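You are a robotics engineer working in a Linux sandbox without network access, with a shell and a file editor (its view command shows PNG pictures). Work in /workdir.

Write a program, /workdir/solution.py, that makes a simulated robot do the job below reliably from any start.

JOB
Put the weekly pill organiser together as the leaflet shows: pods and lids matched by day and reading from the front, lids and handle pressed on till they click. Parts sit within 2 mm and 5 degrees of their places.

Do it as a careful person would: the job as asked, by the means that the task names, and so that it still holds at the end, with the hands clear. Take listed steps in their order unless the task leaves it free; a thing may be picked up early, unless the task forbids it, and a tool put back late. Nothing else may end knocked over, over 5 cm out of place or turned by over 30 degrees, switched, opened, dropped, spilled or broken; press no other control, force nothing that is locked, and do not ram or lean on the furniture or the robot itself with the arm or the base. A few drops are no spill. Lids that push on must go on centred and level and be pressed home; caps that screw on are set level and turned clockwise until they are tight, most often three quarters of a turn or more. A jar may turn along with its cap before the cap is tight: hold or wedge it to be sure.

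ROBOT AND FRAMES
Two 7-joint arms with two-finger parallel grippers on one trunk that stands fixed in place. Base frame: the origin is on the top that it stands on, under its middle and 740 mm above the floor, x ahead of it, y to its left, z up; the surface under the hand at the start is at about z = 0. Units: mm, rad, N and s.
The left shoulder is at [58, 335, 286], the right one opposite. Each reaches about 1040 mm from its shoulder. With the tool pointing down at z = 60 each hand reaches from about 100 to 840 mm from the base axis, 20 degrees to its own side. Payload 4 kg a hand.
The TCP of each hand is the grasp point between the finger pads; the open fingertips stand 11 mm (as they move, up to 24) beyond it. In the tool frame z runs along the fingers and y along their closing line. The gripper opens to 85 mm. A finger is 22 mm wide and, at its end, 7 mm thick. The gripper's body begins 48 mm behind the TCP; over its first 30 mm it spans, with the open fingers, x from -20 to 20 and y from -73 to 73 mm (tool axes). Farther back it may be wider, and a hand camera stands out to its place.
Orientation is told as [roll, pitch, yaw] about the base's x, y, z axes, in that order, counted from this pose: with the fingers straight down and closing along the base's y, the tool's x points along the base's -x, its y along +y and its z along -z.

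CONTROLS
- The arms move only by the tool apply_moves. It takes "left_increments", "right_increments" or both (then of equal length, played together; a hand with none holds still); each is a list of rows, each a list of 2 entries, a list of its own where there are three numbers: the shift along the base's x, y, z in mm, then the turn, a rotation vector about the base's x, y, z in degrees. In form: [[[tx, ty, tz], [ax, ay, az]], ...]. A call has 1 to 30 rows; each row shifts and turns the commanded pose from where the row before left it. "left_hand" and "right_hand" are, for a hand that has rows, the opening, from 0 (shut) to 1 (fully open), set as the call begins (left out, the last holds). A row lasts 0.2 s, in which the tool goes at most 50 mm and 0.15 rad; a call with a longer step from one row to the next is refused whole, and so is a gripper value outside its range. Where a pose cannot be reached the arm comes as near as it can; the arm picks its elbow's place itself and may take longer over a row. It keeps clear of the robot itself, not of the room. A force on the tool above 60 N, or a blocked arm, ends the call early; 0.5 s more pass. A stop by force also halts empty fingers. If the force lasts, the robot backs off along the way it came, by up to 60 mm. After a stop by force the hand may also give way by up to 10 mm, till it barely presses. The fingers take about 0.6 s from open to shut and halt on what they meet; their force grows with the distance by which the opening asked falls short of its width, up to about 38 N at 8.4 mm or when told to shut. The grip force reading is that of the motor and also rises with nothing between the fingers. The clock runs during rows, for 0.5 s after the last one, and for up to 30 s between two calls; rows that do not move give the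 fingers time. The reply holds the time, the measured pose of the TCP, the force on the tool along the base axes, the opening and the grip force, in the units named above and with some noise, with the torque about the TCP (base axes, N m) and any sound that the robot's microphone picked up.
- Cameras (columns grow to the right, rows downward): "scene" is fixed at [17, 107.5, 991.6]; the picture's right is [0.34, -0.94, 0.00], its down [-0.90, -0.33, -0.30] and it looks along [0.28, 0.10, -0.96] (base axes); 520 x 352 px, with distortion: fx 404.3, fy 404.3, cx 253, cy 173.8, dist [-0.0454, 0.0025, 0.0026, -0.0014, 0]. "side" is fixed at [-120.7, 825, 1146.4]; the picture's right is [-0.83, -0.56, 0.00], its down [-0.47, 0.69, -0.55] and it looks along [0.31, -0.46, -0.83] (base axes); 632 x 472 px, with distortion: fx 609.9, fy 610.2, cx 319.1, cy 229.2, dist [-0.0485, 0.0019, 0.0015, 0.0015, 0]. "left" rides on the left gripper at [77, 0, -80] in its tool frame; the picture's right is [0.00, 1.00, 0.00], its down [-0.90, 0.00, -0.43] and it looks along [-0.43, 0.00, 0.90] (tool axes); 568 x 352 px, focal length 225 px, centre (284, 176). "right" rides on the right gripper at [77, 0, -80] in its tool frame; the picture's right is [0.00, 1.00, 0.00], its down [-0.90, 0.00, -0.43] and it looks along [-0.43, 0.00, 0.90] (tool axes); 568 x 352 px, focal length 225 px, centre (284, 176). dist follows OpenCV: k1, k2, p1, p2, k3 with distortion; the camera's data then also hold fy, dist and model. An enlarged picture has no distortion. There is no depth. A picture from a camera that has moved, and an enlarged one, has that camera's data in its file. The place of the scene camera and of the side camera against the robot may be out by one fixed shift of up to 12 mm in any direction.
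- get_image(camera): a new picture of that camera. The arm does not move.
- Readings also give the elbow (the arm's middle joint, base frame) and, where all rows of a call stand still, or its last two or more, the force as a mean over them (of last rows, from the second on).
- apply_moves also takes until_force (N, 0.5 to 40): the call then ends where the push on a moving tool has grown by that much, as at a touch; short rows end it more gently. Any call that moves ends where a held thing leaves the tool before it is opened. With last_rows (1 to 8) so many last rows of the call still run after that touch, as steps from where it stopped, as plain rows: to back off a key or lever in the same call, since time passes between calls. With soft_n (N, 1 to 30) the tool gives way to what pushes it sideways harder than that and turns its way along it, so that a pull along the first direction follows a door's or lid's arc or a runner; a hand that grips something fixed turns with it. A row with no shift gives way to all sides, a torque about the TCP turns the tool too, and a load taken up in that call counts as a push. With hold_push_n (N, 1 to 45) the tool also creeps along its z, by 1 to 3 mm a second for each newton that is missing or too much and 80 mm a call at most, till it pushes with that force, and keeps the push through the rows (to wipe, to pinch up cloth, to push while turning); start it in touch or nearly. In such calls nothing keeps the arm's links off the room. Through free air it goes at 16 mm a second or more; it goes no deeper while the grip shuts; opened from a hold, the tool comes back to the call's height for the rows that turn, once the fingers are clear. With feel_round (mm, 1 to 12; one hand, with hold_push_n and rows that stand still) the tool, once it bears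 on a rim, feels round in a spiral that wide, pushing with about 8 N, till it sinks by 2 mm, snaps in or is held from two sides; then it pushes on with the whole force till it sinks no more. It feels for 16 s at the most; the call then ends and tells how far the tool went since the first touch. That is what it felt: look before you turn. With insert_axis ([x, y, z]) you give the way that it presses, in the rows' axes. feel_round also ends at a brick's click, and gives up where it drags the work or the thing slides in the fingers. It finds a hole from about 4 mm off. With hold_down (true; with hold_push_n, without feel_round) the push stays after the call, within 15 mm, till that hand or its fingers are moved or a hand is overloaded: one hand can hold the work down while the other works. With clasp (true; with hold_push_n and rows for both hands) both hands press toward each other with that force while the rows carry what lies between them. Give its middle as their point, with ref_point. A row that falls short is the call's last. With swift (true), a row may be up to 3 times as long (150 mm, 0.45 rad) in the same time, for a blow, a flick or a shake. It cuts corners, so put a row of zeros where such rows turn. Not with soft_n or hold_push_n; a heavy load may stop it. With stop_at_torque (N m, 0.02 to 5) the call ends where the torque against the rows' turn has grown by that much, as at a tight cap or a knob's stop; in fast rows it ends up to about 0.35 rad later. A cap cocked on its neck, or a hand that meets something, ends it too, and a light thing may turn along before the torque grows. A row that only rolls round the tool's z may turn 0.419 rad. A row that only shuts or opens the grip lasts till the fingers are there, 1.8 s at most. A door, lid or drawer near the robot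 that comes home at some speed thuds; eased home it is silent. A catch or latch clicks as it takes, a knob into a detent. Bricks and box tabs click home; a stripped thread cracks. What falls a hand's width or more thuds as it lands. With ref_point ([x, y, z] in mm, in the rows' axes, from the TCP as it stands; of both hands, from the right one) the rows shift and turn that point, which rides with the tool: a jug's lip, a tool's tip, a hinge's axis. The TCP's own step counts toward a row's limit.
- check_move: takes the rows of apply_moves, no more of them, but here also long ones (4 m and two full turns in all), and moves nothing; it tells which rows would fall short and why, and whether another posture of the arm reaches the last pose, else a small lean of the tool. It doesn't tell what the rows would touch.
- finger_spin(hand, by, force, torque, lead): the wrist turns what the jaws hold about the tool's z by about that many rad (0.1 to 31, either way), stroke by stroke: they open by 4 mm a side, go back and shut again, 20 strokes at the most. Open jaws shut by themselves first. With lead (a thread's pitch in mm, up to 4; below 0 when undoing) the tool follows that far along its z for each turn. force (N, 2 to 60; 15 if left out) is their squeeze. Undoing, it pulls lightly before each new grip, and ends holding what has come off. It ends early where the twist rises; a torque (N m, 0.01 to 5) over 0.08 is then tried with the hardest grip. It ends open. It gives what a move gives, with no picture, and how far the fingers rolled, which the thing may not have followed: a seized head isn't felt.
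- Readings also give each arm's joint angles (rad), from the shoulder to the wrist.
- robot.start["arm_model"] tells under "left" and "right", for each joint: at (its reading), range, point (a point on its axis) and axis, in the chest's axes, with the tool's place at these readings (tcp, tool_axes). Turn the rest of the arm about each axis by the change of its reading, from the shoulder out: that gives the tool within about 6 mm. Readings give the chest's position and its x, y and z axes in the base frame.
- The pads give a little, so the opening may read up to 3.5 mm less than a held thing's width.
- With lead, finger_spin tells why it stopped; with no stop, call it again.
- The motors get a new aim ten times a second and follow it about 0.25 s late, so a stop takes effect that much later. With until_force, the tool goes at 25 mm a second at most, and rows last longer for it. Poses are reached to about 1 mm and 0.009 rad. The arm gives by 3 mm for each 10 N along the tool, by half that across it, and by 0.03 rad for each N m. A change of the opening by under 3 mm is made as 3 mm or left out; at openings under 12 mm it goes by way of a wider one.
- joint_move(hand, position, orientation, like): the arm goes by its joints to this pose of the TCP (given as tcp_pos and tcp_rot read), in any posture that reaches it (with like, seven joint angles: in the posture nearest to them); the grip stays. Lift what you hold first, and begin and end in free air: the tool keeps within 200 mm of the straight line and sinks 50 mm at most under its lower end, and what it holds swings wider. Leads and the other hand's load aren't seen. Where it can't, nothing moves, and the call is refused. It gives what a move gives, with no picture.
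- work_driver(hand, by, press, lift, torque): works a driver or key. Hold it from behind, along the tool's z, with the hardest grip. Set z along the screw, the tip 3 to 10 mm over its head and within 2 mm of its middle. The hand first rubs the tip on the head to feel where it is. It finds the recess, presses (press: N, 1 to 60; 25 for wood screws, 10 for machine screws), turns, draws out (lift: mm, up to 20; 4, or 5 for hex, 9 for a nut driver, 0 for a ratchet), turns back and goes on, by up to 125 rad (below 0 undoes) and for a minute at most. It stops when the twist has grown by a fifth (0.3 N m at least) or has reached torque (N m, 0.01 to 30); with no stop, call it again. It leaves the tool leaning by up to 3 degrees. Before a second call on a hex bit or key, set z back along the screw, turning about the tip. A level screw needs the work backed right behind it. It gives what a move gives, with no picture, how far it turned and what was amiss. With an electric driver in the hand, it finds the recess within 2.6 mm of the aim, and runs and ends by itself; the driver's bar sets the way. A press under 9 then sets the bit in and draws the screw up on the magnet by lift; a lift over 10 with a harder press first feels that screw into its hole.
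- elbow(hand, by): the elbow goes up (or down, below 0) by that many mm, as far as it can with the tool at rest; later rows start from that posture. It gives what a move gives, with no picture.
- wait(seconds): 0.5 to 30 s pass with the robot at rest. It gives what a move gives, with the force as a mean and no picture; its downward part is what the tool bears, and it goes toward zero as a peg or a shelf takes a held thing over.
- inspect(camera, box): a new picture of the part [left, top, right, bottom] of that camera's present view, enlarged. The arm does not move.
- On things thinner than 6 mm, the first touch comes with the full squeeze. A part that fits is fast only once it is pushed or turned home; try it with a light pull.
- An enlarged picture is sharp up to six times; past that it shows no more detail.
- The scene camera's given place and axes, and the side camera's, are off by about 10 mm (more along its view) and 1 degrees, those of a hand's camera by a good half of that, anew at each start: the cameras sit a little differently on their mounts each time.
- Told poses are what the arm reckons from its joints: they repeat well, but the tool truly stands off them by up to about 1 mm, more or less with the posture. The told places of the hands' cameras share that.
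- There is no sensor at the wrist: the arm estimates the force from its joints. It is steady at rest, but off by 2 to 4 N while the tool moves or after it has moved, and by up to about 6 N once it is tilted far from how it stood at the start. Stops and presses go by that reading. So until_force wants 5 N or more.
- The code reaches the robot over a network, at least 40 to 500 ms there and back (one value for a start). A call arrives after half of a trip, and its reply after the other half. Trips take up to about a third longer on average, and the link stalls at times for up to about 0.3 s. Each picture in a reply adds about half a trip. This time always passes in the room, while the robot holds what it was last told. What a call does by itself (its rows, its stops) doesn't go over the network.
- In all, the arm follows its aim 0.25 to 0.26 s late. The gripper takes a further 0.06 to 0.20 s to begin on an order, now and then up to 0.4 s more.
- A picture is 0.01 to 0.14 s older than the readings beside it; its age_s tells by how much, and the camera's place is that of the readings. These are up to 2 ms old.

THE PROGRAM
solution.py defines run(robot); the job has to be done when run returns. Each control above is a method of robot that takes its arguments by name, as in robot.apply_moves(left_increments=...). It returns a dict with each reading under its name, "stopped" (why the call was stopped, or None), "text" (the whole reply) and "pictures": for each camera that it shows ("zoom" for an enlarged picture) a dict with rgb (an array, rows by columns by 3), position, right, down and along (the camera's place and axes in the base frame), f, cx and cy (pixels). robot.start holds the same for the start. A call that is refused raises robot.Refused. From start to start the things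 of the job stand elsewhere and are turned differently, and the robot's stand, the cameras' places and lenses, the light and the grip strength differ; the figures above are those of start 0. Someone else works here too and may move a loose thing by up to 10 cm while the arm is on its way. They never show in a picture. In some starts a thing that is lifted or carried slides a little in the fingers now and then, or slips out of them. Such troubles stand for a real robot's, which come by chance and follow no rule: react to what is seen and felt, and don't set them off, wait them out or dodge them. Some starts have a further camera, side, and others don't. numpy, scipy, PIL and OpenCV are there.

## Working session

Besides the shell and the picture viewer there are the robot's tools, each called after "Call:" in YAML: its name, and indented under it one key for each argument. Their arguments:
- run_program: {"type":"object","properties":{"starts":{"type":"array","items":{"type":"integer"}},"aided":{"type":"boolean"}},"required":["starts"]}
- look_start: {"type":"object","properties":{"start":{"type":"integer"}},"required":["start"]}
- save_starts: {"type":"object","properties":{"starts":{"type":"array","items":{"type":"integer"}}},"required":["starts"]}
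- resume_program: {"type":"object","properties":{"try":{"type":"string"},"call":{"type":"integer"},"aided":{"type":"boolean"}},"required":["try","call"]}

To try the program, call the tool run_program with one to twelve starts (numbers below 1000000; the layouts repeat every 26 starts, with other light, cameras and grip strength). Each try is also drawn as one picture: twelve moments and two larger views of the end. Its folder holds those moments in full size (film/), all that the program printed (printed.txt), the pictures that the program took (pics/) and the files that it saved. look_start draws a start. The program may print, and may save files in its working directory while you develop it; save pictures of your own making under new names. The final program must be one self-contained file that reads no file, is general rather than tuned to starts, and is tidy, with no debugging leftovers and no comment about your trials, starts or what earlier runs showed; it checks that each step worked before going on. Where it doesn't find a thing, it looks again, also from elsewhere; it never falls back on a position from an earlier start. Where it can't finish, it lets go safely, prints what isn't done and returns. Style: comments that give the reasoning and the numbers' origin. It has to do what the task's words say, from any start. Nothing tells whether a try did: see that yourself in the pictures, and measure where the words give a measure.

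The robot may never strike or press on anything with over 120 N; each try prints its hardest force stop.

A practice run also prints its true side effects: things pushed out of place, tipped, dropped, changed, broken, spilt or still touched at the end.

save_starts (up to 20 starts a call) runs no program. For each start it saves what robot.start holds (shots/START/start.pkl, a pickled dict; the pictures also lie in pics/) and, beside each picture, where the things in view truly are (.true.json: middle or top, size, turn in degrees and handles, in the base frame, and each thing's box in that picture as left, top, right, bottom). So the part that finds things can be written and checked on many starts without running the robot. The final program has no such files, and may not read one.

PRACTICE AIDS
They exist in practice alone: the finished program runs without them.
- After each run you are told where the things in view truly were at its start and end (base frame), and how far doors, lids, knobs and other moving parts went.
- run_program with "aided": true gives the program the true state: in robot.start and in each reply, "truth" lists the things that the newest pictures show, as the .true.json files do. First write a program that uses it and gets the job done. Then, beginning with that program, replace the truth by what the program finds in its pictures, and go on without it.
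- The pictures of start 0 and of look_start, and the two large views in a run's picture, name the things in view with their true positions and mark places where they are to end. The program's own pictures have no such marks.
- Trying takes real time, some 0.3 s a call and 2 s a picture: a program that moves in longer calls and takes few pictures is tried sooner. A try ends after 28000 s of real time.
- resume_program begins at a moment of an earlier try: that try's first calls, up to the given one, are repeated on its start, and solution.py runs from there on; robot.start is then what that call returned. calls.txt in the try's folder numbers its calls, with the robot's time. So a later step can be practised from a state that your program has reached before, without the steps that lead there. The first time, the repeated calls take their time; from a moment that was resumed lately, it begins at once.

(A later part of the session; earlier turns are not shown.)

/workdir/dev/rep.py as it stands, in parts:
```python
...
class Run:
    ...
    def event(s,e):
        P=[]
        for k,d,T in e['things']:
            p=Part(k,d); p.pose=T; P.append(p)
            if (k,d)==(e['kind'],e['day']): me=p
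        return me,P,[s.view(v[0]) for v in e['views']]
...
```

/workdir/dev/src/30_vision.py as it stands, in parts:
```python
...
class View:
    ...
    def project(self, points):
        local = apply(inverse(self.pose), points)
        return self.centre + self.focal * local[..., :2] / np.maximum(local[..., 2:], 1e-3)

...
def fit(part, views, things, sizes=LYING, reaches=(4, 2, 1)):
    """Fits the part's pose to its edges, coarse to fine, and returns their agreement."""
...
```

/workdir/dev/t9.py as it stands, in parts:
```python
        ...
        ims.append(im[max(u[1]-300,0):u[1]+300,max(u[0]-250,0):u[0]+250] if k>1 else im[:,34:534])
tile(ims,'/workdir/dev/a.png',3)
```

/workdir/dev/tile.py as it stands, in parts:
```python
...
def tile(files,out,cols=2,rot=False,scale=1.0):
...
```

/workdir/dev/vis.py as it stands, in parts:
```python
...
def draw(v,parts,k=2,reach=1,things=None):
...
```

Call:
run_program:
  starts: [16,21,14,15]

```text
start 16: the program ran to its end; ended at 351 s after 305 calls; force stops 0; side effects: week pod sun is still touched; picture: runs/009_start16/film.png
truly, at the start (base frame, mm): pill caddy middle [250.0, 24.0, 9.0], turned -90.0 degrees; red day pod middle [200.0, 292.0, 14.0], turned 146.0 degrees; orange day pod middle [405.0, 340.0, 14.0], turned -64.0 degrees; yellow day pod middle [140.0, 104.0, 14.0], turned -94.0 degrees; green day pod middle [308.0, 300.0, 14.0], turned -121.0 degrees; blue day pod middle [483.0, 263.0, 14.0], turned -115.0 degrees; purple day pod middle [389.0, 129.0, 14.0], turned -124.0 degrees; pink day pod middle [392.0, 262.0, 14.0], turned -85.0 degrees; red pod lid middle [331.0, -281.0, 7.0], turned -98.0 degrees; orange pod lid middle [420.0, -187.0, 7.0], turned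 -91.0 degrees; yellow pod lid middle [187.0, -173.0, 7.0], turned -89.0 degrees; green pod lid middle [303.0, -198.0, 7.0], turned -104.0 degrees; blue pod lid middle [514.0, -273.0, 7.0], turned 76.0 degrees; purple pod lid middle [430.0, -290.0, 7.0], turned -82.0 degrees; pink pod lid middle [127.0, -222.0, 7.0], turned -92.0 degrees; caddy handle middle [399.0, -34.0, 32.0], turned -127.0 degrees
truly, at the end (base frame, mm): pill caddy middle [249.0, 23.0, 9.0], turned -90.0 degrees; red day pod middle [254.0, 131.0, 19.0], turned -89.0 degrees; orange day pod middle [255.0, 95.0, 19.0], turned -89.0 degrees; yellow day pod middle [255.0, 60.0, 19.0], turned -90.0 degrees; green day pod middle [255.0, 24.0, 19.0], turned -90.0 degrees; blue day pod middle [256.0, -12.0, 19.0], turned -90.0 degrees; purple day pod middle [256.0, -49.0, 19.0], turned -90.0 degrees; pink day pod middle [302.0, -451.0, 307.0], turned 154.0 degrees; red pod lid middle [331.0, -281.0, 7.0], turned -98.0 degrees; orange pod lid middle [420.0, -187.0, 7.0], turned -91.0 degrees; yellow pod lid middle [187.0, -173.0, 7.0], turned -89.0 degrees; green pod lid middle [303.0, -198.0, 7.0], turned -104.0 degrees; blue pod lid middle [514.0, -273.0, 7.0], turned 76.0 degrees; purple pod lid middle [430.0, -290.0, 7.0], turned -82.0 degrees; pink pod lid middle [127.0, -222.0, 7.0], turned -92.0 degrees; caddy handle middle [399.0, -34.0, 32.0], turned -127.0 degrees

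start 21: the program ran to its end; ended at 414 s after 576 calls; force stops 0; side effects: week pod thu is still touched; picture: runs/009_start21/film.png
truly, at the start (base frame, mm): pill caddy middle [305.0, 111.0, 9.0], turned 79.0 degrees; red day pod middle [168.0, 322.0, 14.0], turned -98.0 degrees; orange day pod middle [483.0, 381.0, 14.0], turned 93.0 degrees; yellow day pod middle [193.0, 255.0, 14.0], turned -72.0 degrees; green day pod middle [337.0, 398.0, 14.0], turned -106.0 degrees; blue day pod middle [486.0, 287.0, 14.0], turned -3.0 degrees; purple day pod middle [316.0, 316.0, 14.0], turned -68.0 degrees; pink day pod middle [425.0, 296.0, 14.0], turned -97.0 degrees; red pod lid middle [323.0, -212.0, 7.0], turned -161.0 degrees; orange pod lid middle [423.0, -103.0, 7.0], turned -18.0 degrees; yellow pod lid middle [193.0, -40.0, 7.0], turned -125.0 degrees; green pod lid middle [315.0, -106.0, 7.0], turned -105.0 degrees; blue pod lid middle [429.0, -229.0, 7.0], turned -94.0 degrees; purple pod lid middle [400.0, -166.0, 7.0], turned -90.0 degrees; pink pod lid middle [169.0, -155.0, 7.0], turned -119.0 degrees; caddy handle middle [460.0, 98.0, 32.0], turned -98.0 degrees
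truly, at the end (base frame, mm): pill caddy middle [305.0, 110.0, 9.0], turned 79.0 degrees; red day pod middle [278.0, 5.0, 19.0], turned 79.0 degrees; orange day pod middle [286.0, 40.0, 19.0], turned 79.0 degrees; yellow day pod middle [292.0, 76.0, 19.0], turned 79.0 degrees; green day pod middle [100.0, 699.0, 306.0], turned -96.0 degrees; blue day pod middle [486.0, 287.0, 14.0], turned -3.0 degrees; purple day pod middle [316.0, 316.0, 14.0], turned -68.0 degrees; pink day pod middle [425.0, 296.0, 14.0], turned -97.0 degrees; red pod lid middle [323.0, -212.0, 7.0], turned -161.0 degrees; orange pod lid middle [423.0, -103.0, 7.0], turned -18.0 degrees; yellow pod lid middle [193.0, -40.0, 7.0], turned -125.0 degrees; green pod lid middle [315.0, -106.0, 7.0], turned -105.0 degrees; blue pod lid middle [429.0, -229.0, 7.0], turned -94.0 degrees; purple pod lid middle [400.0, -166.0, 7.0], turned -90.0 degrees; pink pod lid middle [169.0, -155.0, 7.0], turned -119.0 degrees; caddy handle middle [460.0, 98.0, 32.0], turned -98.0 degrees

start 14: the program ran to its end; ended at 156 s after 101 calls; force stops 0; side effects: week pod tue is still touched; picture: runs/009_start14/film.png
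truly, at the start (base frame, mm): pill caddy middle [226.0, 283.0, 9.0], turned -119.0 degrees; red day pod middle [372.0, 527.0, 14.0], turned 59.0 degrees; orange day pod middle [623.0, 299.0, 14.0], turned -119.0 degrees; yellow day pod middle [383.0, 250.0, 14.0], turned -145.0 degrees; green day pod middle [404.0, 437.0, 14.0], turned -51.0 degrees; blue day pod middle [505.0, 388.0, 14.0], turned -114.0 degrees; purple day pod middle [427.0, 355.0, 14.0], turned -123.0 degrees; pink day pod middle [512.0, 262.0, 14.0], turned -146.0 degrees; red pod lid middle [97.0, 19.0, 7.0], turned -117.0 degrees; orange pod lid middle [265.0, -17.0, 7.0], turned 145.0 degrees; yellow pod lid middle [83.0, 126.0, 7.0], turned -122.0 degrees; green pod lid middle [202.0, 29.0, 7.0], turned -111.0 degrees; blue pod lid middle [227.0, -118.0, 7.0], turned -106.0 degrees; purple pod lid middle [147.0, -58.0, 7.0], turned -112.0 degrees; pink pod lid middle [7.0, 154.0, 7.0], turned 68.0 degrees; caddy handle middle [396.0, 120.0, 32.0], turned -149.0 degrees
truly, at the end (base frame, mm): pill caddy middle [225.0, 283.0, 9.0], turned -119.0 degrees; red day pod middle [283.0, 374.0, 19.0], turned -119.0 degrees; orange day pod middle [243.0, -205.0, 305.0], turned -146.0 degrees; yellow day pod middle [383.0, 250.0, 14.0], turned -145.0 degrees; green day pod middle [404.0, 437.0, 14.0], turned -51.0 degrees; blue day pod middle [505.0, 388.0, 14.0], turned -114.0 degrees; purple day pod middle [427.0, 355.0, 14.0], turned -123.0 degrees; pink day pod middle [512.0, 262.0, 14.0], turned -146.0 degrees; red pod lid middle [97.0, 19.0, 7.0], turned -117.0 degrees; orange pod lid middle [265.0, -17.0, 7.0], turned 145.0 degrees; yellow pod lid middle [83.0, 126.0, 7.0], turned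 -122.0 degrees; green pod lid middle [202.0, 29.0, 7.0], turned -111.0 degrees; blue pod lid middle [227.0, -118.0, 7.0], turned -106.0 degrees; purple pod lid middle [147.0, -58.0, 7.0], turned -112.0 degrees; pink pod lid middle [7.0, 154.0, 7.0], turned 68.0 degrees; caddy handle middle [396.0, 120.0, 32.0], turned -149.0 degrees

start 15: the program ran to its end; ended at 259 s after 139 calls; force stops 0; side effects: none; picture: runs/009_start15/film.png
truly, at the start (base frame, mm): pill caddy middle [175.0, -300.0, 9.0], turned 83.0 degrees; red day pod middle [212.0, -31.0, 14.0], turned -55.0 degrees; orange day pod middle [537.0, -40.0, 14.0], turned -111.0 degrees; yellow day pod middle [221.0, -93.0, 14.0], turned -92.0 degrees; green day pod middle [331.0, -24.0, 14.0], turned -66.0 degrees; blue day pod middle [454.0, -7.0, 14.0], turned -100.0 degrees; purple day pod middle [396.0, -207.0, 14.0], turned 0.0 degrees; pink day pod middle [353.0, -124.0, 14.0], turned -70.0 degrees; red pod lid middle [322.0, -624.0, 7.0], turned -129.0 degrees; orange pod lid middle [432.0, -423.0, 7.0], turned -64.0 degrees; yellow pod lid middle [168.0, -500.0, 7.0], turned -115.0 degrees; green pod lid middle [286.0, -444.0, 7.0], turned -83.0 degrees; blue pod lid middle [400.0, -510.0, 7.0], turned -51.0 degrees; purple pod lid middle [494.0, -578.0, 7.0], turned -88.0 degrees; pink pod lid middle [234.0, -603.0, 7.0], turned -85.0 degrees; caddy handle middle [343.0, -323.0, 32.0], turned -88.0 degrees
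truly, at the end (base frame, mm): pill caddy middle [175.0, -301.0, 9.0], turned 83.0 degrees; red day pod middle [156.0, -407.0, 19.0], turned 84.0 degrees; orange day pod middle [161.0, -371.0, 19.0], turned 84.0 degrees; yellow day pod middle [221.0, -93.0, 14.0], turned -92.0 degrees; green day pod middle [331.0, -24.0, 14.0], turned -66.0 degrees; blue day pod middle [454.0, -7.0, 14.0], turned -100.0 degrees; purple day pod middle [396.0, -207.0, 14.0], turned 0.0 degrees; pink day pod middle [353.0, -124.0, 14.0], turned -70.0 degrees; red pod lid middle [322.0, -624.0, 7.0], turned -129.0 degrees; orange pod lid middle [432.0, -423.0, 7.0], turned -64.0 degrees; yellow pod lid middle [168.0, -500.0, 7.0], turned -115.0 degrees; green pod lid middle [286.0, -444.0, 7.0], turned -83.0 degrees; blue pod lid middle [400.0, -510.0, 7.0], turned -51.0 degrees; purple pod lid middle [494.0, -578.0, 7.0], turned -88.0 degrees; pink pod lid middle [234.0, -603.0, 7.0], turned -85.0 degrees; caddy handle middle [343.0, -323.0, 32.0], turned -88.0 degrees
```

```bash
cd /workdir; for s in 16 21 14 15; do echo == $s; grep -v '^$' runs/009_start$s/printed.txt | cut -c1-170 | head -48; done
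cat > dev/fails.py <<'EOF'
from rep import *
ims=[]
for n in sys.argv[1:]:
    n,_,which=n.partition(':'); r=Run(n); W=[int(w) for w in which.split(',') if w]
    for e in r.ev:
        if (e['n'] in W) if W else not e['ok']:
            p,P,V=r.event(e); p.pose=e['before']; sc=fit(p,V,P,e['sizes']); im=draw(V[0],[p],1,things=P)
            cv2.putText(im,f"{n} {e['n']} {p.name} {sc:.2f}",(4,14),0,.5,(0,255,255),1); ims.append(im)
tile(ims[:12],'/workdir/dev/a.png',3,scale=.9)
EOF
python3 dev/fails.py 009_start16 009_start21 009_start14
```

```text
== 16
survey 62 105.7 missing []
MON pod right 50.0 12 False 135.0
   track 84 MON pod SLID True [ 0.78 -0.06  1.42] [0.   1.67 0.47]
   touch MON pod 1.21 [ 0.1  -0.16]
   seated MON pod [-0.64 -0.22  0.48] [0.3 1.5 0.5]
TUE pod left 50.0 0 False 174.5
   touch TUE pod 0.39 [0.37 0.25]
   seated TUE pod [-0.12 -0.28  0.2 ] [-0. -0. -0.]
WED pod right 50.0 0 False 211.5
   touch WED pod 0.53 [ 0.13 -0.08]
   seated WED pod [ 0.14 -0.25  0.01] [-0.2 -0.2 -0. ]
THU pod right 50.0 0 False 241.8
   touch THU pod 0.11 [0.13 0.18]
   seated THU pod [-0.56  0.01  0.23] [0.4 0.5 0.2]
FRI pod right 50.0 12 False 276.1
   track 251 FRI pod SLID True [ 2.98 -0.06 -4.58] [ 0.   -4.41 -0.23]
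   touch FRI pod 5.83 [ 1.98 -0.29]
  ! 259 stopped in row 8 (right hand): it sank and bears again, or is held from two sides; the commanded pose is now the measured one
   felt -4.17 [-4.21 -0.42]
   seated FRI pod [ 1.12 -0.43 -1.43] [-0.8 -2.1 -0.5]
SAT pod right 50.0 0 False 308.4
   touch SAT pod 0.3 [-0.87 -0.01]
   seated SAT pod [-0.02 -0.13  0.47] [0.4 0.8 0. ]
SUN pod right 50.0 0 False 331.4
   track 303 SUN pod SLID False [-0.  0.  0.] [ 0. -0. -0.]
SUN pod: it doesn't sit in the fingers as it was taken
Not finished: still holding
END {'check_move': 124, 'apply_moves': 117, 'get_image': 39, 'elbow': 4, 'inspect': 21} cpu 27
== 21
survey 57 100.6 missing []
MON pod left 32.0 35 [195. 105.] 134.1
  ! 87 stopped in row 3 (left hand): the held thing left the tool; the commanded pose is now the measured one
MON pod: stopped in row 3 (left hand): the held thing left the tool; the commanded pose is now the measured one
MON pod left 32.0 35 [195. 105.] 175.2
MON pod left 50.0 0 False 202.3
   touch MON pod 10.5 [ 0.03 -0.48]
  ! 145 stopped in row 8 (left hand): it sank and bears again, or is held from two sides; the commanded pose is now the measured one
   felt 0.4 [-0.12 -0.35]
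   seated MON pod [-0.13  0.15 -0.13] [-0.1  1.  -0. ]
TUE pod left 50.0 0 False 235.7
   touch TUE pod 0.76 [ 0.18 -0.83]
   seated TUE pod [-0.35 -0.27  0.25] [-0.1  0.4 -0.3]
WED pod right 50.0 0 False 274.5
   track 193 WED pod SLID True [ 1.64  1.23 -0.3 ] [-0.   -0.77  0.29]
   touch WED pod 0.73 [ 0.15 -0.55]
   seated WED pod [-0.35  0.31 -0.13] [-0.3  0.5  0. ]
THU pod left 50.0 0 [195. 105.] 382.0
THU pod: the left hand has no clear way
Not finished: still holding
END {'check_move': 421, 'apply_moves': 110, 'get_image': 30, 'elbow': 3, 'inspect': 12} cpu 39
== 14
survey 55 82.5 missing []
MON pod left 50.0 12 False 95.9
   track 73 MON pod SLID True [-1.4  -0.59  0.45] [-0.    0.19  0.01]
   touch MON pod 0.52 [-0.55 -0.12]
   seated MON pod [-0.63 -0.    0.78] [0.3 1.5 0.2]
TUE pod right 50.0 35 False 134.4
   track 99 TUE pod SLID False [-0.  0.  0.] [-0. -0.  0.]
TUE pod: it doesn't sit in the fingers as it was taken
Not finished: still holding
END {'check_move': 30, 'apply_moves': 44, 'get_image': 22, 'inspect': 5} cpu 21
== 15
survey 56 100.5 missing []
MON pod right 50.0 35 False 128.2
   track 81 MON pod SLID True [-3.56 -0.28  0.71] [ 0.    0.98 -0.39]
   touch MON pod 0.18 [0.22 0.36]
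   seated MON pod [-0.22  0.22 -0.28] [0.1 0.7 0.6]
TUE pod right 50.0 12 [ 450. -105.] 189.3
TUE pod right 50.0 45 False 211.4
   track 127 TUE pod SLID True [-3.02 -0.14 -0.19] [-0.    0.99 -0.13]
   touch TUE pod 0.28 [0.35 0.57]
   seated TUE pod [-0.08  0.18  0.06] [-0.   0.7  0.6]
WED pod: no grip is free
Not finished: the WED pod could not be put in
END {'check_move': 40, 'apply_moves': 65, 'get_image': 23, 'elbow': 3, 'inspect': 8} cpu 24
```

View /workdir/dev/a.png

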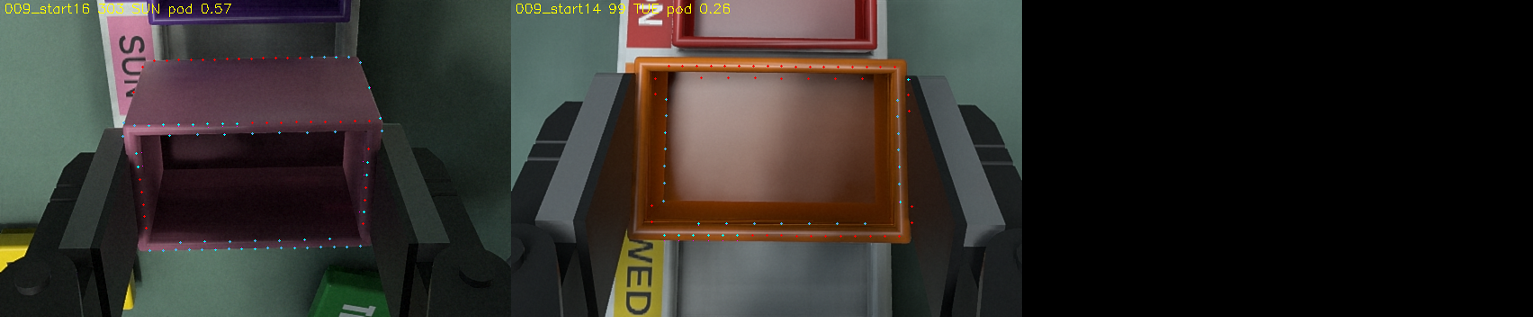

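```bash
cd /workdir; cat > dev/t10.py <<'EOF'
from rep import *
ims=[]
for n in sys.argv[1:]:
    n,_,w=n.partition(':'); r=Run(n); w=int(w)
    i=[k for k,e in enumerate(r.ev) if e['n']==w][0]
    for e,key in ((r.ev[i-1],'after'),(r.ev[i],'before'),(r.ev[i],'after')):
        p,P,V=r.event(e); p.pose=e[key]; v=V[0]
        if v.focal<230:
            u=(v.project(p.centre)*3).astype(int); im=draw(v,[p],3,things=P)[max(u[1]-176,0):u[1]+176,u[0]-284:u[0]+284]
        else: im=draw(v,[p],1,things=P)
        ims.append(im)
    for k in range(r.ev[i-1]['n'],w):
        c,a,o=r.log[k]
        if c=='apply_moves':
            h=[x for x in a if 'incre' in x][0].split('_')[0]; print(n,k+1,o[h+'_tcp_pos'],o[h+'_force'],o[h+'_width'],(o['stopped'] or '')[:30])
tile(ims,'/workdir/dev/a.png',3,scale=.9)
EOF
python3 dev/t10.py 009_start14:99 009_start15:81 009_start16:251 009_start21:193
```

```text
009_start14 92 [619.0, 294.3, 60.5] [-1.7, 0.3, 0.8] 60.5 
009_start14 93 [619.0, 294.3, 40.0] [-0.1, 0.8, 2.7] 60.0 
009_start14 94 [618.8, 294.3, 39.8] [0.1, 0.6, 2.8] 50.0 
009_start14 95 [618.6, 294.2, 79.7] [-1.0, 1.3, -1.7] 50.0 
009_start14 97 [262.2, 337.5, 84.8] [-0.4, 1.4, -1.1] 50.0 
009_start15 70 [208.6, -25.8, 60.4] [-1.9, 0.6, 0.5] 60.1 
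009_start15 71 [209.0, -26.3, 40.6] [-1.3, -0.3, 3.7] 60.1 
009_start15 72 [209.0, -26.1, 40.8] [-1.1, -0.4, 3.8] 50.1 
009_start15 73 [208.8, -26.5, 80.8] [-1.7, -1.6, 0.0] 50.1 
009_start15 77 [214.2, -221.1, 350.6] [0.0, -0.8, 0.4] 50.1 
009_start15 78 [155.4, -413.1, 173.7] [1.1, -1.2, 0.4] 50.1 
009_start15 79 [154.6, -413.3, 85.2] [0.9, -2.9, 0.5] 50.1 
009_start16 244 [481.6, 259.3, 59.2] [0.2, -0.3, 0.0] 60.1 
009_start16 245 [481.2, 259.2, 38.0] [-0.9, 1.0, 0.7] 59.8 
009_start16 246 [481.1, 259.2, 38.1] [-0.9, 1.1, 0.8] 50.0 
009_start16 247 [481.4, 259.2, 78.2] [-0.2, 0.4, 0.3] 50.0 
009_start16 249 [255.5, -15.3, 82.4] [-0.7, 0.8, 0.2] 50.0 
009_start21 186 [190.8, 255.7, 56.4] [0.2, -0.8, 0.7] 60.1 
009_start21 187 [190.7, 256.4, 35.9] [0.7, -0.2, 0.3] 60.1 
009_start21 188 [190.8, 256.5, 36.3] [0.8, -0.1, 0.5] 50.0 
009_start21 189 [190.7, 256.0, 76.5] [1.3, -0.6, -0.5] 50.0 
009_start21 191 [292.5, 75.6, 79.8] [0.4, 0.1, -1.6] 50.0 
```

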